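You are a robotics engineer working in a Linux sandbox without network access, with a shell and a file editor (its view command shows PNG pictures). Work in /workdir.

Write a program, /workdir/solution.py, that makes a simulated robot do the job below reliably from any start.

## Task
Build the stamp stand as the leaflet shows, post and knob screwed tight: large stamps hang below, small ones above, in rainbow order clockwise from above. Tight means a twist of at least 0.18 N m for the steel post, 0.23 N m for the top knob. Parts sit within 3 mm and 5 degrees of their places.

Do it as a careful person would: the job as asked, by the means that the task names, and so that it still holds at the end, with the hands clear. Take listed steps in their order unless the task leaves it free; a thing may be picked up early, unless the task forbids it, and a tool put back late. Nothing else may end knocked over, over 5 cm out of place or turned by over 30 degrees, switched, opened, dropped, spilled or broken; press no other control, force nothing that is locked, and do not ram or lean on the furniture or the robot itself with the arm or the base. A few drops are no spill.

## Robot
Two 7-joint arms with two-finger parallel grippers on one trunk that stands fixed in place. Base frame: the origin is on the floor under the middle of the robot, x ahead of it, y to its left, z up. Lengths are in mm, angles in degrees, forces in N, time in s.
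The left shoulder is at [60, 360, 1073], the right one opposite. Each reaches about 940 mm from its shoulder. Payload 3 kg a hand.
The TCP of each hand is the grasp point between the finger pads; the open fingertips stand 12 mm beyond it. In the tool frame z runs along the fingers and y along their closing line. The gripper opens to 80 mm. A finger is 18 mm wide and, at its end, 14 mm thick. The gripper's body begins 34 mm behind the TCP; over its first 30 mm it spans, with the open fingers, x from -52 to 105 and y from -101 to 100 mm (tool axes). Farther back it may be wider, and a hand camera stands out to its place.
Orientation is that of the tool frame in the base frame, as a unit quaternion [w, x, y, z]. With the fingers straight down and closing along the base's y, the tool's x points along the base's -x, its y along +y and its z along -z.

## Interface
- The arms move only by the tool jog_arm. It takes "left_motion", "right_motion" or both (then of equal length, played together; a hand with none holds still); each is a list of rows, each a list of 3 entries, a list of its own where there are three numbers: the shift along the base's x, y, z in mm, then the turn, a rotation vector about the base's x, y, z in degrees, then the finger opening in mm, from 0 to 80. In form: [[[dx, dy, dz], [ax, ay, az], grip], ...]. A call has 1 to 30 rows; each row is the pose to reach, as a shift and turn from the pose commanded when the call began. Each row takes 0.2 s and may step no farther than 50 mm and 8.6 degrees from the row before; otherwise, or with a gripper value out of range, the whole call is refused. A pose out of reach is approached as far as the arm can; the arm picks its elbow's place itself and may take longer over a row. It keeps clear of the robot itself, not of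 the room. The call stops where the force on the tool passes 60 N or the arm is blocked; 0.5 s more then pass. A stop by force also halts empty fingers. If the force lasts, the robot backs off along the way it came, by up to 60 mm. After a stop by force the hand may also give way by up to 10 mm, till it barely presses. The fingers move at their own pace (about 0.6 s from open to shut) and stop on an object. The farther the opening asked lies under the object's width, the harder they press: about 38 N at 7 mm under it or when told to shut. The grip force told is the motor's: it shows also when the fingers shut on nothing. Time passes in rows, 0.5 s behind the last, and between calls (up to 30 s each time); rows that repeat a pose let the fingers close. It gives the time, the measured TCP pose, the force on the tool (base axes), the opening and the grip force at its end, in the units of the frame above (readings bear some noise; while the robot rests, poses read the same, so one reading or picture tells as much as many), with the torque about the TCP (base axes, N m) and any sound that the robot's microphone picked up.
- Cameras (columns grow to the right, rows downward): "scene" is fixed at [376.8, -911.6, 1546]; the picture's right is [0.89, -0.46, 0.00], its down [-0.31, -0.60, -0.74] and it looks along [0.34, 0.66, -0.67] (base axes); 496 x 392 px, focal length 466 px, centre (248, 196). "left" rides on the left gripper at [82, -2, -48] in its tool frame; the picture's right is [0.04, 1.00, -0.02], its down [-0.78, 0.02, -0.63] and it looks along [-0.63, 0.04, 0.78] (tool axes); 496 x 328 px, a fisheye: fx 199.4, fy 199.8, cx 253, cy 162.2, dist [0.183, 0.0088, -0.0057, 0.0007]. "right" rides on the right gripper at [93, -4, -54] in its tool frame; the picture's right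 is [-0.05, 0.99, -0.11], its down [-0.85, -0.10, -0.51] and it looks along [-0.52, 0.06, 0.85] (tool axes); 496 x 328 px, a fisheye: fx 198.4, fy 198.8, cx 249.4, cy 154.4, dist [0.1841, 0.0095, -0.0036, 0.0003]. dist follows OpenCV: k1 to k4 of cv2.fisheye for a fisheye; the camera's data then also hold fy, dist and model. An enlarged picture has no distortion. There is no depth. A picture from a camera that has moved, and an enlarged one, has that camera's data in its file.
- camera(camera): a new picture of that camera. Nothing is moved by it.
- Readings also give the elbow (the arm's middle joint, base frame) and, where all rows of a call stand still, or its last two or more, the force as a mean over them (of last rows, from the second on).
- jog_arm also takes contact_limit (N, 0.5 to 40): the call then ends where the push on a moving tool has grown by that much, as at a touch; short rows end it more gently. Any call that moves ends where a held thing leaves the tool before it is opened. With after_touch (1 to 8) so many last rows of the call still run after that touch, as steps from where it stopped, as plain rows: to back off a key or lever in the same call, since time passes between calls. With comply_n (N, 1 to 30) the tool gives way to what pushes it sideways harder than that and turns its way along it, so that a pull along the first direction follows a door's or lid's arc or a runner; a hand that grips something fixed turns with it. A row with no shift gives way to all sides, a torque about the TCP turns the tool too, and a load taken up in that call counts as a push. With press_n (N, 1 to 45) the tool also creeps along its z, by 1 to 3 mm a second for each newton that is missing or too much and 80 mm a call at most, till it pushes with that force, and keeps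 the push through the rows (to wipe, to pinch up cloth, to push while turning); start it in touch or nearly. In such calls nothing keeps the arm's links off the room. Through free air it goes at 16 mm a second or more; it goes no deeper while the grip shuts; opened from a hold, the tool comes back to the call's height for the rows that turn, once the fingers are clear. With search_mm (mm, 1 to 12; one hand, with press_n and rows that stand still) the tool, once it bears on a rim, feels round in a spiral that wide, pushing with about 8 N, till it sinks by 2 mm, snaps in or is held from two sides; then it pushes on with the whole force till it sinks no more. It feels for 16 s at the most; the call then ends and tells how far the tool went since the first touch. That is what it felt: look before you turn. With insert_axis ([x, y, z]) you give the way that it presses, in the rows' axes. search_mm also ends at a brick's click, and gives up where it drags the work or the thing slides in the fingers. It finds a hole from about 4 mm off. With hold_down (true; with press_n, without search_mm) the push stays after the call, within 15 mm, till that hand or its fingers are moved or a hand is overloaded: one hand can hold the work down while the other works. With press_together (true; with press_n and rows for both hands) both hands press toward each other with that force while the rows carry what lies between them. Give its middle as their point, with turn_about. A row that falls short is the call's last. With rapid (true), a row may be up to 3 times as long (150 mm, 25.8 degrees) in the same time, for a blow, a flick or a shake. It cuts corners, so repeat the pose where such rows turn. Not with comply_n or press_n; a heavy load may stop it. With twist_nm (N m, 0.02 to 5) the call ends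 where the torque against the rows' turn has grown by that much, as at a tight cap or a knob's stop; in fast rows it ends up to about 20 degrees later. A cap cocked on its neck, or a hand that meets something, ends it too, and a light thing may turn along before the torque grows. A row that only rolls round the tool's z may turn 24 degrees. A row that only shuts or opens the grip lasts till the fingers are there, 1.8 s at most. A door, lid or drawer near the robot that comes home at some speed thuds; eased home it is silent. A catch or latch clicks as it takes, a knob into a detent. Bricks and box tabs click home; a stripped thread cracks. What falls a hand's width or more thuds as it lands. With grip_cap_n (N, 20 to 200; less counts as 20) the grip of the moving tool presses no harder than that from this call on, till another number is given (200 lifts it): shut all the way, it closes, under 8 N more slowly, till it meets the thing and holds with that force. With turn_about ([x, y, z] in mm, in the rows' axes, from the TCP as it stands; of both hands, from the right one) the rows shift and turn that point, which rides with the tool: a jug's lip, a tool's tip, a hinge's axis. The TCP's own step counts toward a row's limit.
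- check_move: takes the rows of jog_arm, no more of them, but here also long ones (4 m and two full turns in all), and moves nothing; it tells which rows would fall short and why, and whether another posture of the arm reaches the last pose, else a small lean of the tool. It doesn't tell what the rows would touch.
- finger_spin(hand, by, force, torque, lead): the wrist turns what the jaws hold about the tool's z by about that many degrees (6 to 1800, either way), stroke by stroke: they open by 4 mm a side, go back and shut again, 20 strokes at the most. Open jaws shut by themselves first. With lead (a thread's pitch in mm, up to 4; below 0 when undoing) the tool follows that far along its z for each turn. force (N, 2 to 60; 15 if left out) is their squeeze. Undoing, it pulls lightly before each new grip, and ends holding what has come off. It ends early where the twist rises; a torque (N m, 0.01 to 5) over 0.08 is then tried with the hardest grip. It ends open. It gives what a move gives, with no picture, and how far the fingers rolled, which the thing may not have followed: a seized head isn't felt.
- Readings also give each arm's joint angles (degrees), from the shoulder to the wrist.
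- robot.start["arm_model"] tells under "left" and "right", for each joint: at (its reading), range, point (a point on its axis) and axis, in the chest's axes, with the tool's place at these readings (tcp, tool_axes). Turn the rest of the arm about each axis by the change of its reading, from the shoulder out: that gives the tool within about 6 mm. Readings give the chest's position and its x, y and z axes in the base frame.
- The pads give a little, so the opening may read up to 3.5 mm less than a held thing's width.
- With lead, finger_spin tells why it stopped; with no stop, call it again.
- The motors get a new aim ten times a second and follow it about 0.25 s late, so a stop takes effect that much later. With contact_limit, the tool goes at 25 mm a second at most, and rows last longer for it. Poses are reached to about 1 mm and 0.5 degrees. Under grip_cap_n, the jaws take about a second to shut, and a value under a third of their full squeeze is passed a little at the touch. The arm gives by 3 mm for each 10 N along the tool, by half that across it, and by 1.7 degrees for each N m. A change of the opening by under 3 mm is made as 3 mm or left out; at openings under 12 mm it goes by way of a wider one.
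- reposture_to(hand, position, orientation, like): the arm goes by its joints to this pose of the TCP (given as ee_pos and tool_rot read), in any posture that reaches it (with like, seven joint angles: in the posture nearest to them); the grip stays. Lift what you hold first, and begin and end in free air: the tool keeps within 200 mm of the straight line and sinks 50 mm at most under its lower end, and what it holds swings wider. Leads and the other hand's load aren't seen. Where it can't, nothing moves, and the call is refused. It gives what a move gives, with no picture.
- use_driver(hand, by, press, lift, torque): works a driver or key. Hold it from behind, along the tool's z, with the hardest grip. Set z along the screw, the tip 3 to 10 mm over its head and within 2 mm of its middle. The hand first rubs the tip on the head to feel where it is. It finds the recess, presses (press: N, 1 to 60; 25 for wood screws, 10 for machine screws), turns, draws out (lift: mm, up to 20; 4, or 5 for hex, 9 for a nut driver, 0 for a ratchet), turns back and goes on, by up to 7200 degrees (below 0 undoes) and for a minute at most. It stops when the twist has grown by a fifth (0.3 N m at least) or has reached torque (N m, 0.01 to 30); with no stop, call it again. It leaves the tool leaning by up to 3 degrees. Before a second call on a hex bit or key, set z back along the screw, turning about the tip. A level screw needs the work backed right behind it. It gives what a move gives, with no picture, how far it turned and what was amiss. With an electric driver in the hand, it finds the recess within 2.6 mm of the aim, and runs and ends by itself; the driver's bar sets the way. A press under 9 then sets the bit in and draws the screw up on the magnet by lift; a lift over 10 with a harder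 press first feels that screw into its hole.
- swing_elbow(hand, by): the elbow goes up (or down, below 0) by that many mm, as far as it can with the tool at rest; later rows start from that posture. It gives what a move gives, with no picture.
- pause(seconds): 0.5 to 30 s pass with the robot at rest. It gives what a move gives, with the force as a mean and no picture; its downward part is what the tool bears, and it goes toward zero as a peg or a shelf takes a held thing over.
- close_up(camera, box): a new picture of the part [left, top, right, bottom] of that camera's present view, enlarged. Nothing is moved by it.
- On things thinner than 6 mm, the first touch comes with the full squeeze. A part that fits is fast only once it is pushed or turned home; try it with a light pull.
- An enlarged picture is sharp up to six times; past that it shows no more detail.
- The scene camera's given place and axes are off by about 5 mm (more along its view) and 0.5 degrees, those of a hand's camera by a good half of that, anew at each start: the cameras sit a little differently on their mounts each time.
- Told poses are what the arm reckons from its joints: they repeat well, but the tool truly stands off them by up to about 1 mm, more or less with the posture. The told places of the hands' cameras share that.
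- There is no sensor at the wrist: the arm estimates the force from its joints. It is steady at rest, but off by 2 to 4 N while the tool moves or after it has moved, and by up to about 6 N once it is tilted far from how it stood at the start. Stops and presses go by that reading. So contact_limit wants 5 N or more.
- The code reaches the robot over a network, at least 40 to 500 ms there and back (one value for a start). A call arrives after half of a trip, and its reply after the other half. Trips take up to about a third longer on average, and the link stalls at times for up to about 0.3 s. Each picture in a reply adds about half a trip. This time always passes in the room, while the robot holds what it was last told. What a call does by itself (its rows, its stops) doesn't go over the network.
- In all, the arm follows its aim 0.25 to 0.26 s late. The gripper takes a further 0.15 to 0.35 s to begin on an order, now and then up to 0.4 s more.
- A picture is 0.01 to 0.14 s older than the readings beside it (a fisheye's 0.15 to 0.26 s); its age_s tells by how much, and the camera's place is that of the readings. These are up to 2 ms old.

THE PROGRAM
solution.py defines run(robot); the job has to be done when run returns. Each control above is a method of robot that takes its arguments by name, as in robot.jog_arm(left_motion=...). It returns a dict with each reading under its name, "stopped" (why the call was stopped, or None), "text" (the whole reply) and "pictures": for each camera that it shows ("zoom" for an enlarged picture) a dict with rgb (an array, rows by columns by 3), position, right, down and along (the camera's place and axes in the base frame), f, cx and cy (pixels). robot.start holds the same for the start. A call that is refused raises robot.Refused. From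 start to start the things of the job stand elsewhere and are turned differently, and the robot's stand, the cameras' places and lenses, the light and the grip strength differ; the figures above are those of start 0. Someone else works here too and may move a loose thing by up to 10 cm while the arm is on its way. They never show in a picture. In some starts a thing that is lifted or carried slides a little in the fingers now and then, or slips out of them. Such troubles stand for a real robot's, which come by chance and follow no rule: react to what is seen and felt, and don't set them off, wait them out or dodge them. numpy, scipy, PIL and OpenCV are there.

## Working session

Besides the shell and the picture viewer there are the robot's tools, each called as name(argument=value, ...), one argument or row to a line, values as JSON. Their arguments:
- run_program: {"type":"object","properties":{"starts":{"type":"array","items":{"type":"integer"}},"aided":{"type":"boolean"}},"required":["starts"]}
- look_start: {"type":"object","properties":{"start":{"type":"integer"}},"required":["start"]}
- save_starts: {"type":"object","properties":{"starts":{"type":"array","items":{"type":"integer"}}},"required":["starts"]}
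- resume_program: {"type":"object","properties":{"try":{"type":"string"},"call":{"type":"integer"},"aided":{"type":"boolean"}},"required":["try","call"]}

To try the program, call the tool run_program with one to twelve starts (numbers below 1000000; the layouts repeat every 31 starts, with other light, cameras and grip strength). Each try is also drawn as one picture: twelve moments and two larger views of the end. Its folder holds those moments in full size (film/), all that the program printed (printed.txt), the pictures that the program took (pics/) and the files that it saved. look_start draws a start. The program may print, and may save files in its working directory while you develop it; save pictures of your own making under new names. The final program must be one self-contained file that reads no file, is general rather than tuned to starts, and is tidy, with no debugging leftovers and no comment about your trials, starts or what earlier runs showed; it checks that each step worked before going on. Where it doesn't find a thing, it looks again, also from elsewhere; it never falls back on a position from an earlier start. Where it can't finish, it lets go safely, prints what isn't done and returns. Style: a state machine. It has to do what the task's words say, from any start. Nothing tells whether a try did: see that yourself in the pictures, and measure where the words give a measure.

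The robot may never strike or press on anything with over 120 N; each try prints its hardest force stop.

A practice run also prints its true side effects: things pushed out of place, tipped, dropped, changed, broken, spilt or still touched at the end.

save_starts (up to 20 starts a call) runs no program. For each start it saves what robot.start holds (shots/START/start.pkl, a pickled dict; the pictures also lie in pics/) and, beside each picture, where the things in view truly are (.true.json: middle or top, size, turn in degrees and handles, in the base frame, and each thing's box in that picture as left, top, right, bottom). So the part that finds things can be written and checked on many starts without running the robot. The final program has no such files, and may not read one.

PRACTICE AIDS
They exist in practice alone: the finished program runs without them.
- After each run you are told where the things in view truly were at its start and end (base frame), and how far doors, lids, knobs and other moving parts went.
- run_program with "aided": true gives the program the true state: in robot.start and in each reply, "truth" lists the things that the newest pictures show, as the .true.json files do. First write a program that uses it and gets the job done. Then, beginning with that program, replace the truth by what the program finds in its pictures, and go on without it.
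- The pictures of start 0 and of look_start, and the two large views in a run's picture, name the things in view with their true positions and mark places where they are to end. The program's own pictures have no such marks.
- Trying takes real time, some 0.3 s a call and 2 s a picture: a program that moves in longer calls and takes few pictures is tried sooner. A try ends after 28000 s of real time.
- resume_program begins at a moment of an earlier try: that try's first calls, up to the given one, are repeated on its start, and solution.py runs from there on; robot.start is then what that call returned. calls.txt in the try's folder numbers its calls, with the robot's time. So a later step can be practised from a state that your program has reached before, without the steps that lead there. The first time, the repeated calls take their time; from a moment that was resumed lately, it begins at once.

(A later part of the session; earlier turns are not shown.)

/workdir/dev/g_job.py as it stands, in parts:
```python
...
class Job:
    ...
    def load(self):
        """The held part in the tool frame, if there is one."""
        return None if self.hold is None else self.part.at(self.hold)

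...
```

```bash
cd /workdir/dev; sed -n 480,620p g_job.py; cat d_arm.py
```

```text
            return self.run_down
        self.release()
        part.T = pose([*scene.place_of(part)[:2, 3], part.origin[2]])
        return self.screw

    def run_down(self):
        """Makes one stroke down the thread. Pressing on the part keeps the foot from turning along.

        The knob goes slowly near the end, since a late stop would turn the post and the small disc along.
        """
        if self.roll_left() < 30:
            self.regrip()
        gently = self.part.kind == "knob" and self.turns_left() < 2.5
        angle, snug = self.stroke(self.roll_left(), 3.0 if gently else 12.0, 6.0, twist_nm=PROOF_TWIST if gently else SNUG_TWIST)
        self.wound += angle
        return self.tighten if snug or self.turns_left() < -4 else self.run_down

    def tighten(self):
        """Tries with a fresh grip whether the part bears more than the twist asked for, at once and without turning."""
        part = self.part
        self.regrip()
        overdue = self.turns_left() < -4
        angle, firm = self.stroke(30.0, 1.5, 9.0 if overdue else 6.0, twist_nm=PROOF_TWIST)
        self.wound += angle
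        if overdue and not firm:
            raise Trouble(f"the {part} doesn't get tight")
        if not firm or angle > 6:
            return self.tighten if firm else self.run_down
        if self.turns_left() > 2:
            self.wound += self.stroke(self.roll_left() - STROKE, 6.0, 0.0)[0]
            raise Trouble(f"the {part} binds on its thread")
        return self.bed_in if part.kind == "post" else self.let_go

    def bed_in(self):
        """Keeps a firm twist on the post for a while, so that it doesn't give when the knob is tightened on it."""
        self.stroke(72.0, 0.3, 12.0)
        return self.let_go

    def let_go(self):
        """Lets go of the tight post or knob."""
        part, scene = self.part, self.scene
        self.release()
        part.T = scene.place_of(part)
        self.tight.add(part)
        return self.remeasure

    def move_stand(self):
        """Takes the stand's weight by its top, and turns empty slots to the front or shifts it aside."""
        scene = self.scene
        self.part = scene.mounted("knob") or scene.mounted("post")
        self.take(self.top_grasp(self.part, self.stand_turn, self.stand_shift))
        arm, start, hoist = self.arm, self.arm.T, 0.0
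        while hoist < MOST_HOIST and arm.T[2, 3] < start[2, 3] + 1:
            arm.play([shifted(arm.T, 3 * Z)])
            hoist += 3
        if self.stand_turn:
            self.stroke(self.stand_turn, 8.0, 0.0)
        else:
            arm.play(arm.through([shifted(arm.T, self.stand_shift)], step=6.0))
        arm.play(arm.through([shifted(arm.T, -hoist * Z)], step=2.0))
        motion = arm.T @ inverse(start)
        move_together(scene.stand, turned(pose((arm.T - start)[:3, 3] * [1, 1, 0]), Z * bearing(motion[:3, 0]), arm.T[:3, 3]))
        self.release()
        return self.remeasure

    def remeasure(self):
        """Finds out anew how the stand is turned, after the hand has twisted it."""
        self.scene.stand_known = False
        self.look_at_stand(np.clip(-self.arm.side * self.arm.roll(self.arm.T), -60, 100))
        return self.choose

    def inspect(self):
        """Looks at the stand from three sides once a tier is full, to see that every stamp still hangs in its slot."""
        scene = self.scene
        top, stamps = scene.stand[-1].kind, [part for part in scene.stand if part.colour]
        expected, found = set(), set()
        for roll in (140, 30, -80):
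            try:
                view = self.look_at_stand(roll)
            except NoWay:
                continue
            if not scene.stand_known:
                return self.choose
            shown = {stamp for stamp in stamps if Outline(stamp, view, scene.known).share > 0.35} - found
            expected |= shown
            found |= {stamp for stamp in shown if scene.find_on_stand(stamp, view)}
        for self.part in expected - found:
            scene.put(self.part, scene.missing)
            raise Trouble(f"the {self.part} has left its slot")
        self.inspected.add(top)
        return self.choose

    # ------------------------------------------------------------ states: trouble and the end

    def recover(self):
        """Gets the hand back into free air after a trouble and finds out what it still holds."""
        arm = self.arm
        if not self.calibrated or self.scene.area is None:
            self.false_starts += 1
            return self.survey
        if isinstance(self.trouble, Bump):
            self.scene.stand_known = False
        if self.hold is not None and (arm.lost_hold or arm.gap < 3):
            self.part.T, self.hold = arm.T @ self.hold, None
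            self.scene.put(self.part, self.scene.missing)
            self.way_out = [shifted(arm.T, LIFT * Z)] * bool(self.way_out)
        if self.hold is None and arm.opening == 0:
            arm.grip(max(arm.gap, self.part.grip_width) + SPARE_OPENING)
        self.back_out()
        self.look()
        return self.choose

    def finish(self):
        """Lets go of what is held, takes the hands away and says what isn't done."""
        steps = [self.back_out, self.set_down] if self.hold is not None else [self.release] if self.arm.opening == 0 else []
        steps += [functools.partial(self.park, arm) for arm in self.arms if self.planner]
        for step in steps:
            with contextlib.suppress(Trouble, self.robot.Refused):
                step()
        undone = self.undone()
        print(f"Not done: {'; '.join(undone)}." if undone else "The stamp stand is built.")
        return None

    def undone(self):
        scene = self.scene
        if scene is None or scene.area is None:
            return ["the whole stand"]
        absent = scene.loose + scene.missing + self.held()
        return ([f"the {part} isn't on the stand" for part in absent]
                + [f"the {part} isn't tight" for part in scene.stand if part.kind in SCREWED and part not in self.tight]
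                + [f"the {part} is off its place" for part in scene.stand[1:] if not scene.sits_well(part, 3.0, 5.0)])


def run(robot):
    Job(robot).run()


# ---------------------------------------------------------------- the arms

DOWN = np.diag([-1.0, 1.0, -1.0])
WRIST_BACK, WRIST_ASIDE = 207.0, 88.0
LEAST_STRETCH, EASY_STRETCH, MOST_STRETCH = 260.0, 695.0, 714.0
ROLL_RANGE = {"left": (-185.0, 95.0), "right": (-95.0, 185.0)}
USUAL_POSTURE = (-38.0, 0.0, 145.0, 0.0, 72.0)
ROW_MM, ROW_DEGREES, MOST_ROWS, FULL_OPENING = 42.0, 8.0, 30, 80.0
WIDE_BOX = (95.0, 0.0, 405.0, 260.0)


class Trouble(Exception):
    """A move or a check didn't go as planned."""


class NoWay(Trouble):
    """A move wasn't made, since there is no clear way within reach."""


class Bump(Trouble):
    """A move through what should have been free air met something."""


def tool_axes(yaw, tilt=0.0):
    """Fingers down, the camera looking toward `yaw`, the fingertips tilted that way by `tilt`."""
    return turn(Z * yaw) @ turn(-Y * tilt) @ DOWN


def eased(rows, ramp=3):
    """Shares of a way, row by row, that take about `rows` rows at full speed and begin and end gently."""
    if rows <= 0:
        return np.ones(1)
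    for count in itertools.count(1):
        k = np.arange(1, count + 1)
        speeds = np.minimum(np.minimum(k, k[::-1]) / ramp, 1)
        if speeds.sum() >= rows:
            return np.cumsum(speeds) / speeds.sum()


class Arm:
    """One arm with its gripper and its camera."""

    def __init__(self, robot, hand, readings):
        self.robot, self.hand, self.readings = robot, hand, readings
        self.side = 1 if hand == "left" else -1
        self.shoulder = np.array(readings["chest position"]) + [60.0, 360.0 * self.side, 0.0]
        self.lens = robot.start["pictures"][hand]
        self.mount = inverse(self.T) @ camera_pose(self.lens)
        self.white = None
        self.opening, self.lost_hold = self.gap, False

    @property
    def T(self):
        w, *vector = self.readings[f"{self.hand}_tool_rot"]
        return pose(self.readings[f"{self.hand}_ee_pos"], Rotation.from_quat([*vector, w]).as_matrix())

    @property
    def gap(self):
        return self.readings[f"{self.hand}_finger_gap"]

    @property
    def pressed(self):
        """Whether the hand is pushed by more than a part's weight and the reading's own error."""
        return norm(np.array(self.readings[f"{self.hand}_ft_force"])) > 12

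    @property
    def twisted(self):
        return abs(self.readings[f"{self.hand}_joint angles"][2]) > 70

    def azimuth(self, point):
        return bearing(point - self.shoulder)

    def attitude(self, T):
        """The tool's lean (a rotation vector) and its yaw, counted the way that the wrist can roll."""
        return swing(-Z, T[:3, 2]), self.azimuth(T[:3, 3]) + self.roll(T)

    def roll(self, T):
        """How far the tool's yaw is from the direction in which the arm reaches out."""
        middle = sum(ROLL_RANGE[self.hand]) / 2
        yaw = np.degrees(np.arctan2(-T[1, 0] - T[0, 1], T[1, 1] - T[0, 0]))
        return middle + wrap(yaw - self.azimuth(T[:3, 3]) - middle)

    def stretch(self, T):
        """The distance from the shoulder to the wrist."""
        flange = T[:3, 3] - WRIST_BACK * T[:3, 2] - self.shoulder
        along = flange @ T[:3, 2]
        return np.hypot(along, norm(flange - along * T[:3, 2]) - WRIST_ASIDE)

    def reaches(self, T, leeway=0.0):
        low, high = ROLL_RANGE[self.hand]
        return low - leeway <= self.roll(T) <= high + leeway and LEAST_STRETCH - leeway < self.stretch(T) < MOST_STRETCH + leeway / 4

    def way(self, start, end, step=ROW_MM, ramp=3):
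        """The poses, row by row, of a straight move."""
        (lean, yaw), (end_lean, end_yaw) = self.attitude(start), self.attitude(end)
        shift = end[:3, 3] - start[:3, 3]
        turning = abs(end_yaw - yaw) + 0.6 * norm(end_lean - lean)
        shares = eased(max(norm(shift) / step, max(turning, 1.2 * norm(end_lean - lean)) / ROW_DEGREES), ramp)
        return [pose(start[:3, 3] + k * shift, turn(lean + k * (end_lean - lean)) @ tool_axes(yaw + k * (end_yaw - yaw)))
                for k in shares]

    def rows(self, start, poses):
        """The poses as rows of a jog. Turns past half a circle go on the way that they began."""
        rows, vector = [], np.zeros(3)
        for T in poses:
            short = turn_vector(T[:3, :3] @ start[:3, :3].T)
            long = short - 360 * unit(short)
            vector = long if norm(long - vector) < norm(short - vector) else short
            rows.append([(T[:3, 3] - start[:3, 3]).tolist(), vector.tolist(), float(min(self.opening, FULL_OPENING))])
        return rows

    def call(self, control, **arguments):
        reply = getattr(self.robot, control)(**arguments)
        self.readings.update(reply)
        return reply

    def play(self, poses, **options):
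        """Runs through the poses, one to a row. Returns why the move was stopped, if it was."""
        for first in range(0, len(poses), MOST_ROWS):
            rows = self.rows(poses[first - 1] if first else self.T, poses[first:first + MOST_ROWS])
            reply = self.call("jog_arm", **{f"{self.hand}_motion": rows}, **options)
            if reply["stopped"]:
                self.lost_hold |= "left the tool" in reply["stopped"]
                return reply["stopped"]
        return None

    def through(self, stations, step=ROW_MM, ramp=2):
        stations = (self.T, *stations)
        return [T for a, b in zip(stations, stations[1:]) for T in self.way(a, b, step, ramp)]

    def can_go(self, *stations):
        """Whether the robot itself finds the way through the stations within reach."""
        poses = self.through(stations)
        poses = poses[::-int(np.ceil(len(poses) / MOST_ROWS))][::-1]
        return "every row is in reach" in self.robot.check_move(**{f"{self.hand}_motion": self.rows(self.T, poses)})["text"]

    def move(self, *stations, step=ROW_MM):
        """Goes through the stations in straight lines, through free air. If it meets something, it draws back."""
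        start, goal, poses = self.T, stations[-1], self.through(stations, step)
        stopped = self.play(poses)
        if not (stopped or self.pressed or self.is_at(goal)) and self.is_at(goal, 12.0):
            stopped = self.play(self.through([goal], step))
        if self.lost_hold and stopped:
            raise Trouble(f"the {self.hand} hand lost its hold")
        if stopped or self.pressed and not self.is_at(goal):
            gaps = [norm((T - self.T)[:3, 3]) for T in poses]
            behind = [T for T, gap in zip(poses[:np.argmin(gaps)], gaps) if gap > 30]
            self.play(self.through([start, *behind][-1:], 10.0))
            raise Bump(f"the {self.hand} arm met something on its way")
        if not self.is_at(goal):
            raise Trouble(f"the {self.hand} arm fell short")

    def creep(self, *stations, step=5.0, limit=10.0):
        """Goes slowly through the stations. Returns whether it was stopped by a touch on the way."""
        stopped = self.play(self.through(stations, step, ramp=1), contact_limit=limit)
        if self.lost_hold:
            raise Trouble(f"the {self.hand} hand lost its hold")
        return bool(stopped)

    def is_at(self, T, tolerance=4.0):
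        return norm(self.T[:3, 3] - T[:3, 3]) < tolerance and norm(turn_vector(self.T[:3, :3] @ T[:3, :3].T)) < tolerance

    def unwind(self):
        """Brings the arm back into its usual posture, with the fingers down. It needs free air all round."""
        position = self.T[:3, 3]
        orientation = np.roll(Rotation.from_matrix(tool_axes(0.0)).as_quat(), 1)
        with contextlib.suppress(self.robot.Refused):
            self.call("reposture_to", hand=self.hand, position=position.tolist(), orientation=orientation.tolist(),
                      like=[float(self.azimuth(position)), *USUAL_POSTURE, float(self.azimuth(position))])

    def grip(self, opening):
        self.opening = opening
        self.play([self.T])
        self.lost_hold = False

    def picture(self, box=WIDE_BOX):
        return self.robot.close_up(camera=self.hand, box=[float(edge) for edge in box])["pictures"]["zoom"]

    def box_around(self, point, radius):
        """The part of the fisheye picture that shows a ball of this radius."""
        centre = apply(inverse(self.T @ self.mount), point)
        across = unit(np.cross(Y, centre))
        rim = centre + radius * np.array([across, -across, np.cross(unit(centre), across), np.cross(across, unit(centre))])
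        angle = np.radians(angle_between(rim, Z))[:, None]
        spread = angle * (1 + sum(k * angle ** (2 * n + 2) for n, k in enumerate(self.lens["dist"])))
        pixels = [self.lens["cx"], self.lens["cy"]] + self.lens["f"] * spread * unit(rim[:, :2])
        size = np.array(self.lens["rgb"].shape[1::-1])
        return np.r_[np.clip(pixels.min(0), 0, size - 60), np.clip(pixels.max(0), 60, size)]

    def look(self, point=None, radius=None):
        """An enlarged view of the ball round a point, or a wide view."""
        self.call("pause", seconds=0.5)
        picture = self.picture() if point is None else self.picture(self.box_around(point, radius))
        if self.white is None:
            self.white = white_of(picture)
        return View(picture, self.T, self.mount, self.gap, self.white)
```

```bash
cd /workdir/dev; cat f_plan.py; cat z_dev.py
```

```text
# ---------------------------------------------------------------- planning

HAND_BOXES = (
    ((-22, -103, -60), (22, 103, -33)),
    ((-33, -103, -106), (33, 103, -55)),
    ((-54, -19, -84), (-28, 19, -43)),
    ((25, -20, -104), (80, 20, -66)),
    ((-50, -92, -160), (50, 92, -104)),
    ((-62, -62, -270), (62, 62, -160)),
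)
GRASP_TILTS = {"stamp": (0, 8, 15, 22, 30, 38, 45, -15, -25, -35, -45, -55), "disc": (0, 10, 20, -12, -22, -32, -42),
               "other": (0, 12, 24, 38, 46, 54, -15, -30, -42, -52)}
LYING_TILTS, MAKESHIFT_TILTS, MAKESHIFT_SKEWS = (-48, -43), (-58, -48, -35, -20, 0, 15), (0, 14, -14, 28, -28)
HOVER, LIFT, SLOT_LIFT, LINE_UP_LIFT, STUD_GAP, SPARE_OPENING = 60.0, 40.0, 12.0, 55.0, 18.0, 13.0
EASY_COST = 16.0
LEAST_ROOM, SURE_ROOM, AMPLE_ROOM, TRAVEL_ROOM = 2.5, 6.0, 12.0, 16.0

Grasp = collections.namedtuple("Grasp", "cost part arm tilt T width")


def fingertip_depth(tilt):
    return 12 * np.cos(np.radians(tilt)) + 9 * abs(np.sin(np.radians(tilt)))


def grasp_height(part, tilt):
    """How far above its lower end an upright part is gripped."""
    if part.colour:
        return HEAD_UNDER * part.scale + 2.5 + fingertip_depth(tilt)
    if "disc" in part.kind:
        return PLATE * part.scale + 1.8 + fingertip_depth(tilt)
    return KNOB_UNDER * part.scale + 8 if part.kind == "knob" else STUD_TOP * part.scale - 30


def hover_over(T):
    return shifted(T, -HOVER * T[:3, 2])


def lift_of(part, T):
    """The shift that lifts a part which is gripped with the tool at T."""
    return LIFT * Z if part.upright else -HOVER * T[:3, 2]


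def way_to_grip(part, T):
    return [hover_over(T), shifted(T, -T[:3, 2] * HOVER / 3), shifted(T, lift_of(part, T) * 0.8), T]


def slides_freely(part, shift, points):
    """Whether the part can be shifted past the points. Those that it already touches don't count."""
    points = points[(part.distance(points) > 3) & (norm(points - part.centre) < 250)]
    return not any((part.distance(points - share * shift) < 1).any() for share in (0.25, 0.5, 0.75, 1.0))


def cheapest(grasps):
    return sorted((grasp for grasp in grasps if np.isfinite(grasp.cost)), key=lambda grasp: grasp.cost)


class Planner:
    """Chooses grasps and ways that the arms can reach and that keep them clear of everything."""

    def __init__(self, scene, arms, least_room=LEAST_ROOM):
        self.scene, self.arms, self.least_room = scene, arms, least_room
        self.banned, self.blocked = [], None

    def room(self, arm, T, points, opening, held=None):
        """The least distance from the arm, and from what it holds (in the tool frame), to the points."""
        camera = arm.mount[:3, 3] - 11 * arm.mount[:3, 2]
        boxes = np.array([*HAND_BOXES, (camera - 19, camera + 19), *finger_boxes(min(opening, FULL_OPENING))], float)
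        middles, halves = boxes.mean(1), (boxes[:, 1] - boxes[:, 0]) / 2
        lowest = T[2, 3] + middles @ T[2, :3] - halves @ abs(T[2, :3])
        room = min(30.0, lowest[:len(HAND_BOXES) + 1].min() - self.scene.desk)
        local = (points - T[:3, 3]) @ T[:3, :3]
        local = local[(abs(local[:, 0]) < 150) & (abs(local[:, 1]) < 130)]
        near = np.asfortranarray(local[local[:, 2] < 40])
        if len(near):
            room = min(room, np.sqrt((np.maximum(abs(near.T - middles[..., None]) - halves[..., None], 0) ** 2).sum(1).min()))
        if held is not None and len(local):
            room = min(room, held.distance(local).min())
        flange = T[:3, 3] - WRIST_BACK * T[:3, 2]
        tall = points[points[:, 2] > flange[2] - 95] - flange
        if len(tall):
            forearm = unit(arm.shoulder - flange)
            room = min(room, norm(tall - np.outer(np.clip(tall @ forearm, 0, 400), forearm)).min() - 62)
        return room

    def cost(self, arm, poses, points, opening, held=None):
        """How awkward a run through the poses is; infinite if it can't be done."""
        last = poses[-1]
        if not all(arm.reaches(T) for T in poses) or any(
                arm is other and norm(T[:3, 3] - last[:3, 3]) < 15 and norm(turn_vector(T[:3, :3].T @ last[:3, :3])) < 16
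                for other, T in self.banned):
            return np.inf
        room = np.inf
        for T in poses[::-1]:
            room = min(room, self.room(arm, T, points, opening, held))
            if room < self.least_room:
                return np.inf
        return (max(0.0, AMPLE_ROOM - room) + np.interp(arm.stretch(last), (630, EASY_STRETCH, MOST_STRETCH), (0, 4, 9))
                + 0.05 * angle_between(last[:3, 2], -Z) + 0.02 * abs(arm.roll(last)))

    def grasp(self, part, arm, tilt, T, width, points, extra=0.0):
        return Grasp(extra + self.cost(arm, way_to_grip(part, T), points, width + SPARE_OPENING), part, arm, tilt, T, width)

    def grasps(self, part):
        """The grasps with which the part can be stood upright: the best for each arm and each tilt of the tool."""
        points = self.scene.obstacles_near(part, part.origin, part in self.scene.stand[1:])
        if not part.upright:
            return self.lying_grasps(part, points, GRIP_PIECE[part.kind], LYING_TILTS, (0,))
        return cheapest(self.upright_grasps(part, points, 0.0))

    def upright_grasps(self, part, points, short):
        """Grasps of a standing part, with the fingers stopping `short` of its axis."""
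        tilts = GRASP_TILTS.get(part.kind.split()[-1], GRASP_TILTS["other"]) if slides_freely(part, LIFT * Z, points) else ()
        lean = turn(swing(Z, part.axis))
        for tilt, arm in itertools.product(tilts, self.arms):
            point = part.origin + part.axis * grasp_height(part, tilt)
            if arm.stretch(pose(point, tool_axes(arm.azimuth(point), abs(tilt)))) < MOST_STRETCH + short:
                poses = (pose(point - np.copysign(short, tilt) * heading(yaw), lean @ tool_axes(yaw, tilt))
                         for yaw in arm.azimuth(point) + np.arange(0, 360, 12))
                yield from cheapest(self.grasp(part, arm, tilt, T, part.grip_width, points, short) for T in poses)[:1]

    def lying_grasps(self, part, points, piece, tilts, skews):
        """Grasps of one piece of a fallen part, or of its two ends, with the tool's yaw off its axis by the skews."""
        _, radius, low, high = (None, part.height / 2, 0.0, part.height) if piece is None else part.cylinders()[piece]
        own = surface_points(part.kind) * part.scale
        around = np.concatenate([points, apply(part.T, own[(own[:, 2] < low - 1) | (own[:, 2] > high + 1)])])
        found = []
        for arm, tilt, skew, gap in itertools.product(self.arms, tilts, skews, (2.0, 7.5)):
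            point = part.origin + part.axis * (low + high) / 2
            point[2] = max(point[2], self.scene.desk + gap + fingertip_depth(tilt))
            T = pose(point, tool_axes(bearing(part.axis) + skew, tilt))
            found.append(self.grasp(part, arm, tilt, T, 2 * radius, around, gap + 0.25 * abs(wrap(skew, 180))))
        return [grasp for grasp in cheapest(found) if slides_freely(part, lift_of(part, grasp.T), points)]

    def any_grasps(self, part):
        """The grasps of the part, or else those with which it can at least be laid somewhere else."""
        grasps, points = self.grasps(part), self.scene.obstacles_near(part, part.origin, False)
        if part.upright:
            return grasps or cheapest(grasp for short in (4.0, 7.5) for grasp in self.upright_grasps(part, points, short))
        skews = [end + skew for end in (0, 180) for skew in MAKESHIFT_SKEWS]
        ways = [(0, skews), (GRIP_PIECE[part.kind], skews)] + [(None, (90, -90))] * bool(part.height < FULL_OPENING - 2)
        return grasps or cheapest(grasp for piece, skews in ways for grasp in self.lying_grasps(part, points, piece, MAKESHIFT_TILTS, skews))

    def is_handy(self, part):
        """Whether the part can be gripped as it lies, or where it stands when its turn has come."""
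        if part.kind == "foot" or not part.upright:
            return part.upright or bool(self.grasps(part))
        later = Planner(self.scene.cleared(part), self.arms, SURE_ROOM)
        return any(later.upright_grasps(part, later.scene.obstacles_near(part, part.origin, False), 0.0))

    def way_in(self, part, place, hold, spin, on_desk=False):
        """The tool's poses that bring a held part to a place, turned by `spin` about the upright."""
        if on_desk:
            offsets = [LIFT * Z, 0 * Z]
        elif part.colour:
            out = place[:3, 0] * (SEAT_DEPTH * part.scale + part.radius + 11)
            offsets = [out + LINE_UP_LIFT * Z, out + SLOT_LIFT * Z, SLOT_LIFT * Z, 0 * Z]
        else:
            offsets = [(self.scene.mounted(STUD_OF[part.kind]).point(STUD_TOP)[2] + STUD_GAP - place[2, 3]) * Z, 0 * Z]
        return [shifted(turned(place, Z * spin, part.at(place).centre), offset) @ inverse(hold) for offset in offsets]

    def placings(self, arm, part, hold, place, on_desk=False):
        """The cost and the spin of each way to bring a held part to a place and draw back, the best first."""
        points, options = self.scene.obstacles_near(part, place[:3, 3], not on_desk), []
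        opening = (arm.gap if on_desk else part.grip_width) + SPARE_OPENING
        for spin in range(0, 360, 60 if part.kind == "small disc" and not on_desk else 12):
            way = self.way_in(part, place, hold, spin, on_desk)
            cost = self.cost(arm, way, points, opening, part.at(hold))
            if np.isfinite(cost) and np.isinf(self.cost(arm, [hover_over(way[-1])], points, opening)):
                cost = np.inf
            if part.colour and not on_desk:
                cost += 0.02 * abs(wrap(bearing(way[-1][:3, 0]) - bearing(place[:3, 0])))
            options.append((cost, spin))
        return sorted(options)

    def best_direct(self, grasps, place):
        """The grasp with which one hand best takes a part all the way to a place, and what that costs
        on top of the part's easiest grasp."""
        best = np.inf, None
        for grasp in grasps:
            cost = grasp.cost - grasps[0].cost + 10 * (grasp.tilt != 0 and grasp.part.kind in SCREWED)
            if cost < best[0] - 2:
                cost += self.placings(grasp.arm, grasp.part, inverse(grasp.T) @ grasp.part.T, place)[0][0]
                if cost < best[0]:
                    best = cost, grasp
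        return best

    def next_move(self, grasps):
        """How far to turn the stand first, if at all, and the grasp to go on with; None if there is none."""
        def options(angle):
            motion = turned(pose(), -angle * Z, self.scene.foot.origin)
            found = [self.best_direct(choice, motion @ self.scene.place_of(part)) for part, choice in grasps.items()]
            return sorted(found, key=lambda option: option[0])

        now = options(0)
        if now[0][0] < EASY_COST or not next(iter(grasps)).colour:
            return 0, now[0][1]
        turns = {angle: options(angle) for angle in range(30, 271, 30)}
        angle = min(turns, key=lambda angle: sum(min(cost, 2.5 * EASY_COST) for cost, _ in turns[angle]))
        return (angle, turns[angle][0][1]) if turns[angle][0][0] < now[0][0] - 4 else (0, now[0][1])

    def clearing_move(self, due):
        """A grasp for moving a part to a handier place: one that is due, or else one that is in the way of those."""
        self.blocked = None
        for grasp in cheapest(grasp for part in due for grasp in self.any_grasps(part)):
            return grasp
        options, unhindered = [], Planner(self.scene.cleared(), self.arms)
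        for wanted in (grasp for part in due for grasp in unhindered.any_grasps(part)[:12]):
            options.append(([other for other in self.scene.loose if other is not wanted.part and self.hinders(other, wanted)], wanted))
        for others, wanted in sorted(options, key=lambda option: len(option[0])):
            for grasp in cheapest(grasp for other in others for grasp in self.any_grasps(other)):
                self.blocked = wanted
                return grasp
        return None

    def stand_shift(self, due):
        """A shift of the whole stand over free desk, after which one of the parts can be got at; None if there is none."""
        scene = self.scene
        points, later = scene.obstacles(scene.stand), Planner(copy.copy(scene), self.arms, SURE_ROOM)
        for length, angle in itertools.product((50, 90, 130), range(0, 360, 20)) if scene.mounted("post") else ():
            shift = length * heading(angle)
            later.scene.stand = [part.at(shifted(part.T, shift)) for part in scene.stand]
            if (scene.is_desk(scene.foot.origin + shift, scene.foot.radius) and self.reaches_stand(shift)
                    and all(slides_freely(part, shift * 1.1, points) for part in scene.stand) and later.clearing_move(due)):
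                return shift
        return None

    def reaches_stand(self, shift=0 * Z):
        """Whether a hand can work from straight above at the top of the stand, before and after a shift."""
        top = pose(self.scene.foot.point(2 * STUD_TOP), DOWN)
        return any(max(arm.stretch(top), arm.stretch(shifted(top, shift))) < EASY_STRETCH + 10 for arm in self.arms)

    def hinders(self, part, grasp):
        points = apply(part.T, surface_points(part.kind) * part.scale)
        return any(self.room(grasp.arm, T, points, grasp.width + SPARE_OPENING) < SURE_ROOM for T in way_to_grip(grasp.part, grasp.T))

    def resting_places(self, arm, part, hold):
        """Free places and spins to set a held part down at, the nearest first and upright if it can be."""
        foot = self.scene.foot
        builder = min(self.arms, key=lambda other: norm(foot.origin - other.shoulder))
        for lean in (lean for lean in (0, 12, 20, 90, 97, 108) if angle_between(hold[:3, 2], -Z) < lean + 65):
            spots, gaps = self.scene.free_spots(part, part.height / 2 + 22 if lean > 45 else part.radius + 12)
            far = norm((spots - builder.shoulder)[:, :2]) - (740 if part is foot else 690)
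            way = norm((spots - part.centre)[:, :2])
            rating = way + 300 * (way < 35) + 6 * np.maximum(far, 0) + 4 * np.maximum(part.radius + 55 + lean / 2 - gaps, 0)
            resting = part.at(pose(rotation=turn(unit(swing(hold[:3, 2], -Z)) @ hold[:3, :3] * -lean)))
            tried = []
            for spot in spots[np.argsort(rating)]:
                if len(tried) < 60 and norm(spot - arm.shoulder) < 950 and all(norm(spot - other) > 30 for other in tried):
                    tried.append(spot)
                    place = shifted(resting.T, spot - [*resting.centre[:2], resting.lowest])
                    options = self.placings(arm, part, hold, place, on_desk=True)
                    yield from ((place, spin) for cost, spin in options[:None if lean > 45 else 1] if cost < EASY_COST + 4)

    def resting_place(self, arm, part, hold):
        """The first resting place where the part will be handy and in nobody's way, or else the first of all."""
        first = None
        for place, spin in self.resting_places(arm, part, hold):
            there = part.at(self.way_in(part, place, hold, spin, on_desk=True)[-1] @ hold)
            if not (self.blocked and self.hinders(there, self.blocked)) and self.is_handy(there):
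                return place, spin
            first = first or (place, spin)
        if first is None:
            raise Trouble(f"there is no place to set the {part} down")
        return first

    def route(self, arm, goal, held=None):
        """The stations of a clear way to the goal, as low over the desk as there is one; None if there is none."""
        points, start = self.scene.obstacles(), arm.T

        def room_at(T):
            over_desk = np.inf if held is None else held.at(T @ held.T).lowest - self.scene.desk
            return min(over_desk, self.room(arm, T, points, max(arm.gap, arm.opening), held))

        ends = [(T, room_at(T) - 1) for T in (start, goal)]

        def lack(*stations):
            """The share of the wanted room that is missing on the way. Less is wanted near a cramped end."""
            worst = 0.0
            for T in (T for a, b in zip(stations, stations[1:]) for T in arm.way(a, b, step=15.0, ramp=1)):
                wanted = min(TRAVEL_ROOM, *(room + 0.15 * max(0.0, norm(T[:3, 3] - end[:3, 3]) - 40
                                            + 2 * norm(turn_vector(T[:3, :3].T @ end[:3, :3]))) for end, room in ends))
                worst = max(worst, (wanted - room_at(T)) / max(wanted, 1.0))
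                if worst > 0.6 or not arm.reaches(T, 8.0):
                    return np.inf
            return worst

        def raised(T, height, back=0.0):
            T = shifted(T, Z * (height - T[2, 3]))
            return shifted(T, -heading(arm.azimuth(T[:3, 3])) * max(back, 1.1 * (arm.stretch(T) - EASY_STRETCH)))

        def step_aside(T):
            steps = [T, hover_over(T)] + [shifted(T, 30 * heading(a) + 20 * Z) for a in range(0, 360, 45)]
            best = min(steps, key=lambda step: lack(T, step, raised(step, step[2, 3] + 120)))
            return [] if best is T else [best]

        if lack(start, goal) == 0:
            return [goal]
        leaving, coming = [start, *step_aside(start)], [*step_aside(goal), goal]
        best = lack(start, goal), [goal]
        for rise, back in itertools.product(range(0, 330, 30), (0.0, 70.0)):
            height = max(leaving[-1][2, 3], coming[0][2, 3]) + rise
            stations = [*leaving[1:], raised(leaving[-1], height, back), raised(coming[0], height, back), *coming]
            best = min(best, (lack(start, *stations), stations), key=lambda option: round(option[0], 1))
            if best[0] < 0.05:
                break
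        return best[1] if np.isfinite(best[0]) else None


# ================================================================ DEV LOGGING (not in the final file)
import pickle, time, traceback, types, base64, io
np.set_printoptions(precision=1, suppress=True, linewidth=200)
LOG = open('log.txt', 'w'); DV = types.SimpleNamespace(fit=0, n=0, t=0.0, truth={}, job=None, pic=0, depth=0)
def log(*a): print('%4d %5.0f' % (DV.n, DV.t), *a, file=LOG, flush=True)
def plain(job):
    sc = job.scene; ps = sc.stand + sc.loose + sc.missing
    if job.part is not None and job.part not in ps: ps = ps + [job.part]
    ix = lambda L: [ps.index(p) for p in L]
    return dict(parts=[dict(p.__dict__) for p in ps], groups={k: ix(getattr(sc, k)) for k in ('stand', 'loose', 'missing')},
                scene={k: v for k, v in sc.__dict__.items() if k not in ('stand', 'loose', 'missing')}, tight=ix(job.tight),
                arms=[dict(mount=a.mount, white=a.white, opening=a.opening, lens=a.lens) for a in job.arms], arm=job.arms.index(job.arm),
                readings={k: v for k, v in job.arm.readings.items() if k not in ('pictures', 'truth')}, hold=job.hold, relay=job.relay, more=dict(wound=job.wound, inspected=job.inspected, spin=job.spin),
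                part=None if job.part is None else ps.index(job.part), n=DV.n)
def restore(robot, d):
    robot.start = dict(d['readings'], pictures={h: a['lens'] for h, a in zip(HANDS, d['arms'])})
    job = Job(robot); ps = []
    for e in d['parts']:
        ps.append(Part(e['kind'], e['T'], e['scale'], e['colour'])); ps[-1].__dict__.update(e, hues=ps[-1].hues)
    sc = job.scene = Scene(d['scene']['desk'], ps[0], [], d['scene']['leaflet']); sc.__dict__.update(d['scene'])
    for k, v in d['groups'].items(): setattr(sc, k, [ps[i] for i in v])
    for a, e in zip(job.arms, d['arms']): a.__dict__.update(e); job.measures[a] = (sc.desk, ps[0].scale)
    job.planner = Planner(sc, job.arms); job.tight = {ps[i] for i in d['tight']}; job.arm = job.arms[d['arm']]
    job.hold, job.relay, job.part = d['hold'], d['relay'], None if d['part'] is None else ps[d['part']]; DV.n = d['n']; job.__dict__.update(d.get('more', {}))
    return job
class Spy:
    def __init__(s, robot): s.r = robot; s.start = robot.start; s.Refused = robot.Refused
    def __getattr__(s, name):
        def f(**kw):
            DV.n += 1; r = getattr(s.r, name)(**kw); DV.t = r.get('time', DV.t)
            for t in r.get('truth') or []: DV.truth[t['name']] = t
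            h = 'left' if 'left_motion' in kw else kw.get('hand', 'right')
            if name == 'check_move' and 'every row' not in r['text']: log('   CHECK', r['text'][:400].replace('\n', ' '), DV.job.arm.readings[h + '_joint angles'])
            if name in ('jog_arm', 'reposture_to'):
                o = {k: v for k, v in kw.items() if 'motion' not in k}
                extra = [l for l in r['text'].split('\n') if not l.startswith(('time', 'left', 'right', 'chest', 'stopped'))]
                log('    .' if not (r['stopped'] or extra) else '    !', h[0], len(kw.get(h + '_motion', [])), *o.items(), r[h + '_ee_pos'], 'F', r[h + '_ft_force'], 'Mz', r[h + '_moment'][2], 'gap', r[h + '_finger_gap'], r[h + '_grasp_force'], 'q', np.round(r[h + '_joint angles']).astype(int), (r['stopped'] or '')[:90], ' '.join(extra)[:250])
            if name == 'close_up': DV.last = r['pictures']['zoom']
            return r
        return f
def tname(p): return {'foot': 'stamp stand foot', 'post': 'steel post', 'knob': 'top knob'}.get(p.kind, str(p).replace(' disc', ' slotted disc'))
def terr(p):
    t = DV.truth.get(tname(p))
    return '' if not t else f"err {p.centre - t['centre']} tilt {t['tilt']} yaw {t['yaw']}" + (f" dyaw {wrap(p.yaw - t['yaw'] - 30, 60):.1f}" if 'disc' in p.kind else '')
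def patch(owner, name, after=None, before=None):
    old = getattr(owner, name) if owner else globals()[name]
    def new(*a, **k):
        if before: before(*a, **k)
        t = time.process_time(); r = old(*a, **k); DV.cpu = time.process_time() - t
        if after: after(r, *a, **k)
        return r
    new.__name__ = name
    setattr(owner, name, new) if owner else globals().__setitem__(name, new)
def state(name):
    old = getattr(Job, name)
    def new(job):
        if name in ('choose', 'deliver', 'screw', 'recover') and job.scene: pickle.dump(plain(job), open(f'st_{DV.n:04d}.pkl', 'wb'))
        log(name.upper(), job.part, job.arm.hand)
        if DV.n > STOP_CALL or DV.t > STOP_TIME or (name == 'choose' and job.hold is None and len(job.scene.stand) >= STOP_STAND and job.scene.stand[-1].kind not in SCREWED): return None
        try: return old(job)
        except (Trouble, job.robot.Refused) as e: log('  TROUBLE', repr(e)); raise
    new.__name__ = name; setattr(Job, name, new)
for _n in 'survey calibrate take_stock search sort_out choose fetch deliver set_down mount hang check adjust screw run_down tighten bed_in let_go move_stand remeasure inspect recover finish'.split(): state(_n)
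def _look(view, arm, *a, **k):
    job = DV.job; DV.pic = DV.n
    p = dict(DV.last); p['rgb'] = cv2.imencode('.png', np.ascontiguousarray(p['rgb']))[1]
    d = plain(job) if job.scene else None
    if d:
        for e in d['arms']: e['lens'] = {**e['lens'], 'rgb': None}
    pickle.dump(dict(picture=p, tool=view.tool, mount=view.mount, gap=view.gap, white=arm.white, state=d, truth=dict(DV.truth)), open(f'v_{DV.n:04d}.pkl', 'wb'))
patch(Arm, 'look', _look)
patch(Scene, 'fit_stand', lambda r, sc, lead, T, view, *a: log('  stand', lead, r, '%.2f' % DV.fit, 'el %.2f' % unit(view.T[:3, 3] - lead.origin)[2], 'moved', lead.origin - T[:3, 3], '%.1f' % wrap(lead.yaw - bearing(T[:3, 0])), terr(lead)))
patch(Scene, 'follow_lower_tier', lambda r, sc, v: log('  lower', '%.1f' % sc.off_place(sc.lead)[1], terr(sc.mounted('large disc'))))
patch(None, 'fit', lambda r, *a, **k: setattr(DV, 'fit', r))
patch(None, 'fit_mount', lambda r, p, vs, *a: log('  calib', p, '%.2f scale %.4f' % (r, p.scale), p.origin, terr(p)))
patch(None, 'measure_hold', lambda r, p, hold, view, *a: log('  hold', p, '%.2f' % DV.fit, 'tcp shift', apply(r @ inverse(hold), 0 * Z), 'rot', turn_vector(r[:3, :3] @ hold[:3, :3].T), terr(p.at(view.tool @ r))))
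def _on(r, sc, p, *a):
    sh, ang = sc.off_place(p); pl = sc.place_of(p); s = ''
    c = DV.truth.get(tname(sc.mounted(CARRIER[p.kind][0]))); t = DV.truth.get(tname(p))
    if c and t and p.colour:
        d = np.subtract(t['centre'], c['centre']); rr = norm(d[:2]); s = 'TRUE r %+.1f t %+.1f' % (rr - (sc.mounted(CARRIER[p.kind][0]).radius - SEAT_DEPTH * p.scale), rr * np.radians(wrap(bearing(d) - c['yaw'] - 30, 60)))
    log('  placed', p, r, '%.2f' % DV.fit, 'off', sh @ pl[:3, :3], '%.1f' % ang, s, terr(p))
patch(Scene, 'find_on_stand', _on)
patch(Scene, 'put', None, lambda sc, p, g=None: (g is sc.missing or p in sc.missing and sc.area is not None) and log('  LOST' if g is sc.missing else '  FOUND', p, '%.2f' % DV.fit, p.only_seen_from is not None, p.origin, p.axis, terr(p)))
patch(Planner, 'next_move', lambda r, pl, g: log('  plan turn', r[0], r[1] and (str(r[1].part), r[1].arm.hand, r[1].tilt, round(r[1].arm.roll(r[1].T)), round(r[1].cost, 1)), 'cpu %.1f' % DV.cpu))
def _stroke(r, job, *a, **k):
    s = ''
    if DV.truth and TRUTH_LOOKS:
        job.robot.camera(camera=job.arm.hand); s = [(n.split()[0][:2], DV.truth[n]['centre'], DV.truth[n]['yaw']) for n in ('stamp stand foot', 'large slotted disc', 'steel post', 'small slotted disc') if n in DV.truth]
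    log('  stroke', np.round(a), k, '-> %.0f' % r[0], r[1], s)
patch(Job, 'stroke', _stroke)
patch(Job, 'confirm', lambda r, job, p: log('  confirmed', p, p in job.scene.loose, terr(p)))
patch(Job, 'line_up', lambda r, job, *a: log('  way', r and [T[:3, 3] for T in r]))
STOP_CALL, STOP_STAND, TRUTH_LOOKS, RESUME, FIRST = 2500, 99, False, None, 'choose'
STOP_TIME = 1300
def run(robot):
    spy = Spy(robot)
    for t in robot.start.get('truth') or []: DV.truth[t['name']] = t
    try:
        if RESUME:
            job = DV.job = restore(spy, pickle.loads(base64.b64decode(RESUME))); job.survey = getattr(job, FIRST)
        else: job = DV.job = Job(spy)
        job.run()
    except Exception: log('CRASH', traceback.format_exc()); print('CRASH')
    log('END cpu %.0f' % time.process_time())
```

```bash
cd /workdir/dev; W=230 ./lg 023_start8 400 425 a
```

```text
 401 652 stand large disc True 1.00 el 0.73 moved [0.4 0.5 0.2] -0.2 err [-0.2 -0.2 -1.1] tilt 0 yaw 73.0 dyaw -0.4
 401 652 placed large purple stamp True 0.93 off [-1.2 1.2 0. ] 0.0 TRUE r -1.2 t +0.8 err [-0.1 -0.3 -1.4] tilt 0 yaw -109.0
 401 652 placed large red stamp True 0.85 off [-0.6 -1.2 0. ] -0.0 TRUE r -0.5 t -0.6 err [ 0.2 0.7 -1.4] tilt 0 yaw -25.0
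 403 656 . r 15 [686.9,-47.1,949.9] F [-0.4,-1.1,-0.5] Mz -0.02 gap 33.2 0.0 q [34 34 -9 88 6 58 82] 
 405 657 stand large disc True 0.96 el 0.73 moved [ 0.3 -0.2 -0.2] 0.0 err [ 0.2 -0.5 -1.3] tilt 0 yaw 73.0 dyaw -0.3
 405 657 placed large orange stamp True 0.87 off [-1.1 1.4 0. ] -0.0 TRUE r -1.6 t +1.1 err [ 0.1 0. -1.6] tilt 0 yaw -34.0
 405 657 CHOOSE large purple stamp right
 405 657 plan turn 0 (small disc,right,-42,180,(13.2)) cpu 0.0
 405 657 FETCH small disc right
 407 661 . r 15 [722.9,-108.1,999.5] F [-3.6,2.1,0.6] Mz 0.0 gap 33.2 0.0 q [21 32 0 83 0 64 0] 
 409 662 stand large disc True 0.99 el 0.93 moved [-0.3 -0.2 0.3] 0.1 err [-0.1 -0.7 -1. ] tilt 0 yaw 73.0 dyaw -0.2
 411 670 . r 30 [883.7,-528.7,814.2] F [-0.1,-1.6,-0.3] Mz 0.12 gap 43.3 0.1 q [ -20 64 7 72 -36 2 -152] 
 414 674 . r 8 (cl 10) [908.3,-536.2,788.4] F [0.4,-0.1,-1.6] Mz -0.03 gap 43.3 0.1 q [ -21 75 12 58 -34 8 -158] 
 417 677 ! r 5 (cl 10) [925.3,-539.1,769.5] F [-0.8,-0.2,-0.5] Mz 0.15 gap 43.3 0.1 q [ -20 85 16 42 -32 13 -164] the right forearm leant on something,up to 11 N
 418 679 . r 1 [925.6,-539,769.2] F [-0.8,0.2,-1] Mz -0.01 gap 29.0 60.3 q [ -20 85 16 42 -32 13 -165] 
 419 680 . r 5 [925.3,-539.3,808.8] F [-0.8,-0.5,-4.4] Mz 0.01 gap 29.0 60.9 q [ -21 77 15 51 -33 12 -162] 
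 421 681 hold small disc 0.97 tcp shift [-1.5 0.3 2. ] rot [ 0. 0.9 -0. ] err [-0.3 -0.5 -2.2] tilt 0 yaw 154.0 dyaw 0.1
 421 681 DELIVER small disc right
 421 681 MOUNT small disc right
 423 686 . r 20 [723.5,-107.3,1000.1] F [-0.2,-2.2,-1.9] Mz 0.2 gap 28.3 60.2 q [ 28 25 -3 102 -54 42 -85] 
 425 688 hold small disc 0.99 tcp shift [ 0.9 -0.1 0.9] rot [-2.8 -1.2 3.1] err [ 0.6 -0.8 -1.6] tilt 2 yaw 130.0 dyaw 0.1
 425 688 LOST small purple stamp 0.09 False [ 766.6 -444.7 748.8] [0. 0. 1.] err [-48.4 0.3 25.4] tilt 91 yaw -93.0
 425 688 FOUND small purple stamp 0.77 True [ 778.7 -444.4 761.3] [ 1. -0. -0.] err [0.3 0.3 0.7] tilt 91 yaw -93.0
 425 688 way [array([ 722.5,-107.4,1000. ]),array([ 722.5,-107.4,952.8])]
```

```bash
cd /workdir/runs; ls | tail -40; grep -l "leant" */log.txt */*/log.txt 2>/dev/null | head -20; grep -h "leant\|touched\|struck\|brush" */log.txt */*/log.txt 2>/dev/null | cut -c1-260 | head -40; cat ../dev/lg; cat ../dev/rp.py
```

```text
013_start10
013_start14
013_start2
013_start3
013_start4
013_start5
013_start7
013_start8
014_start3
015_start0
015_start1
015_start11
015_start12
015_start13
015_start15
015_start4
015_start5
015_start6
015_start7
015_start8
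015_start9
016_start5
017_start5
018_start5
019_start5
020_start5
021_start5
022_start5
023_start10
023_start13
023_start14
023_start15
023_start2
023_start3
023_start31
023_start4
023_start5
023_start6
023_start7
023_start8
021_start5/log.txt
023_start8/log.txt
 354   535     ! r 5 ('contact_limit', 10.0) [801.7, -176.1, 830.5] F [-0.6, -0.4, 1.4] Mz 0.03 gap 35.0 0.1 q [  10   50    6   83  -19   34 -142]  the right forearm leant on something, up to 11 N
 355   536     ! r 1 [801.5, -176.4, 830.5] F [-0.1, -0.8, 4.4] Mz 0.04 gap 23.2 47.2 q [  10   50    6   84  -19   34 -142]  the right forearm leant on something, up to 12 N
 417   677     ! r 5 ('contact_limit', 10.0) [925.3, -539.1, 769.5] F [-0.8, -0.2, -0.5] Mz 0.15 gap 43.3 0.1 q [ -20   85   16   42  -32   13 -164]  the right forearm leant on something, up to 11 N
 683  1154     ! r 6 [738.9, -391.1, 822.1] F [-3.2, 1.0, -0.9] Mz 0.16 gap 34.0 0.0 q [ 55  76 -68  94  54  55  62]  the right forearm leant on something, up to 7 N
#!/bin/bash
# lg run from to [all]
awk -v a=$2 -v b=$3 '$1>=a && $1<=b' /workdir/runs/$1/log.txt | { [ -n "$4" ] && cat || grep -v '     \. '; } | sed -e 's/; the c.*//' -e 's/\.0\([],)]\)/\1/g' -e "s/np.float64//;s/('contact_limit', /(cl /;s/ (left hand)//;s/ (right hand)//;s/the force on the tool changed by as much as was asked/force/;s/the torque grew by the amount asked/twist/;s/  */ /g;s/, /,/g;s/'//g" | cut -c1-${W:-210}
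"""replay of logged views"""
exec(open('/workdir/dev/vt.py').read().replace('__file__','"/workdir/dev/vt.py"'))
import types
_z=open('/workdir/dev/z_dev.py').read()
DV=types.SimpleNamespace(n=0,truth={})
exec(_z[_z.index('def plain'):_z.index('class Spy')]); exec(_z[_z.index('def tname'):_z.index('def patch')])
def rv(run,n):
    d=pickle.load(open(f'/workdir/runs/{run}/v_{n:04d}.pkl','rb')); p=dict(d['picture']); p['rgb']=cv2.imdecode(p['rgb'],1)
    v=View(p,d['tool'],d['mount'],d['gap'],d['white']); DV.truth=d['truth']; job=None
    if d['state']:
        job=restore(types.SimpleNamespace(),d['state']); v.leaflet=job.scene.leaflet
    return job,v
def rs(run,n): return restore(types.SimpleNamespace(),pickle.load(open(f'/workdir/runs/{run}/st_{n:04d}.pkl','rb')))
def lines(run,word): return [(int(l.split()[0]),l.rstrip()) for l in open(f'/workdir/runs/{run}/log.txt') if word in l and l.split()[0].isdigit()]
def runs(pat): return sorted(os.path.basename(p) for p in glob.glob('/workdir/runs/'+pat))
def near(run,n): return max(int(f[-8:-4]) for f in glob.glob(f'/workdir/runs/{run}/v_*.pkl') if int(f[-8:-4])<=n)
```

```bash
cd /workdir; ls shots | head -3; python3 -c "
import pickle,glob
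d=pickle.load(open(sorted(glob.glob('shots/*/start.pkl'))[0],'rb'))
import pprint; pprint.pprint(d['arm_model'],width=200)
"
```

```text
0
1
10
{'left': {'at': [34.78, -11.18, 7.89, 133.34, 1.83, 57.75, 41.57],
          'axis': [[0.0, 0.0, -1.0], [0.5704, 0.8213, 0.0], [0.1593, -0.1106, -0.981], [0.6757, 0.7367, 0.0266], [-0.6328, 0.5611, 0.5335], [0.6632, 0.7484, -0.0004], [0.0003, 0.0003, 1.0]],
          'point': [[60.0, 360.0, 0.0], [60.0, 360.0, 0.0], [9.7, 395.0, 310.0], [69.1, 339.9, 325.8], [343.3, 93.3, 190.7], [343.3, 93.3, 190.7], [409.1, 34.9, 83.7]],
          'range': [[-164.0, 164.0], [-99.0, 99.0], [-164.0, 164.0], [6.0, 174.0], [-164.0, 164.0], [-33.0, 179.0], [-209.0, 119.0]],
          'slides': [False, False, False, False, False, False, False],
          'tcp': [409.1, 34.9, -16.3],
          'tool_axes': [[-1.0, -0.0005, 0.0003], [-0.0005, 1.0, -0.0003], [-0.0003, -0.0003, -1.0]]},
 'right': {'at': [-1.88, -24.87, -0.68, 141.58, -0.34, 63.3, -2.44],
           'axis': [[0.0, 0.0, 1.0], [0.0329, 0.9995, 0.0], [-0.4204, 0.0138, 0.9072], [0.0436, 0.999, 0.005], [0.8925, -0.0367, -0.4495], [0.041, 0.9992, -0.0003], [-0.0002, -0.0003, -1.0]],
           'point': [[60.0, -360.0, 0.0], [60.0, -360.0, 0.0], [-72.8, -355.6, 286.7], [1.9, -359.1, 321.4], [381.7, -375.2, 222.5], [381.7, -375.2, 222.5], [469.6, -378.8, 115.5]],
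           'range': [[-164.0, 164.0], [-99.0, 99.0], [-164.0, 164.0], [6.0, 174.0], [-164.0, 164.0], [-33.0, 179.0], [-209.0, 119.0]],
           'slides': [False, False, False, False, False, False, False],
           'tcp': [469.6, -378.8, 15.5],
           'tool_axes': [[-1.0, -0.0017, 0.0002], [-0.0017, 1.0, -0.0003], [-0.0002, -0.0003, -1.0]]}}
```

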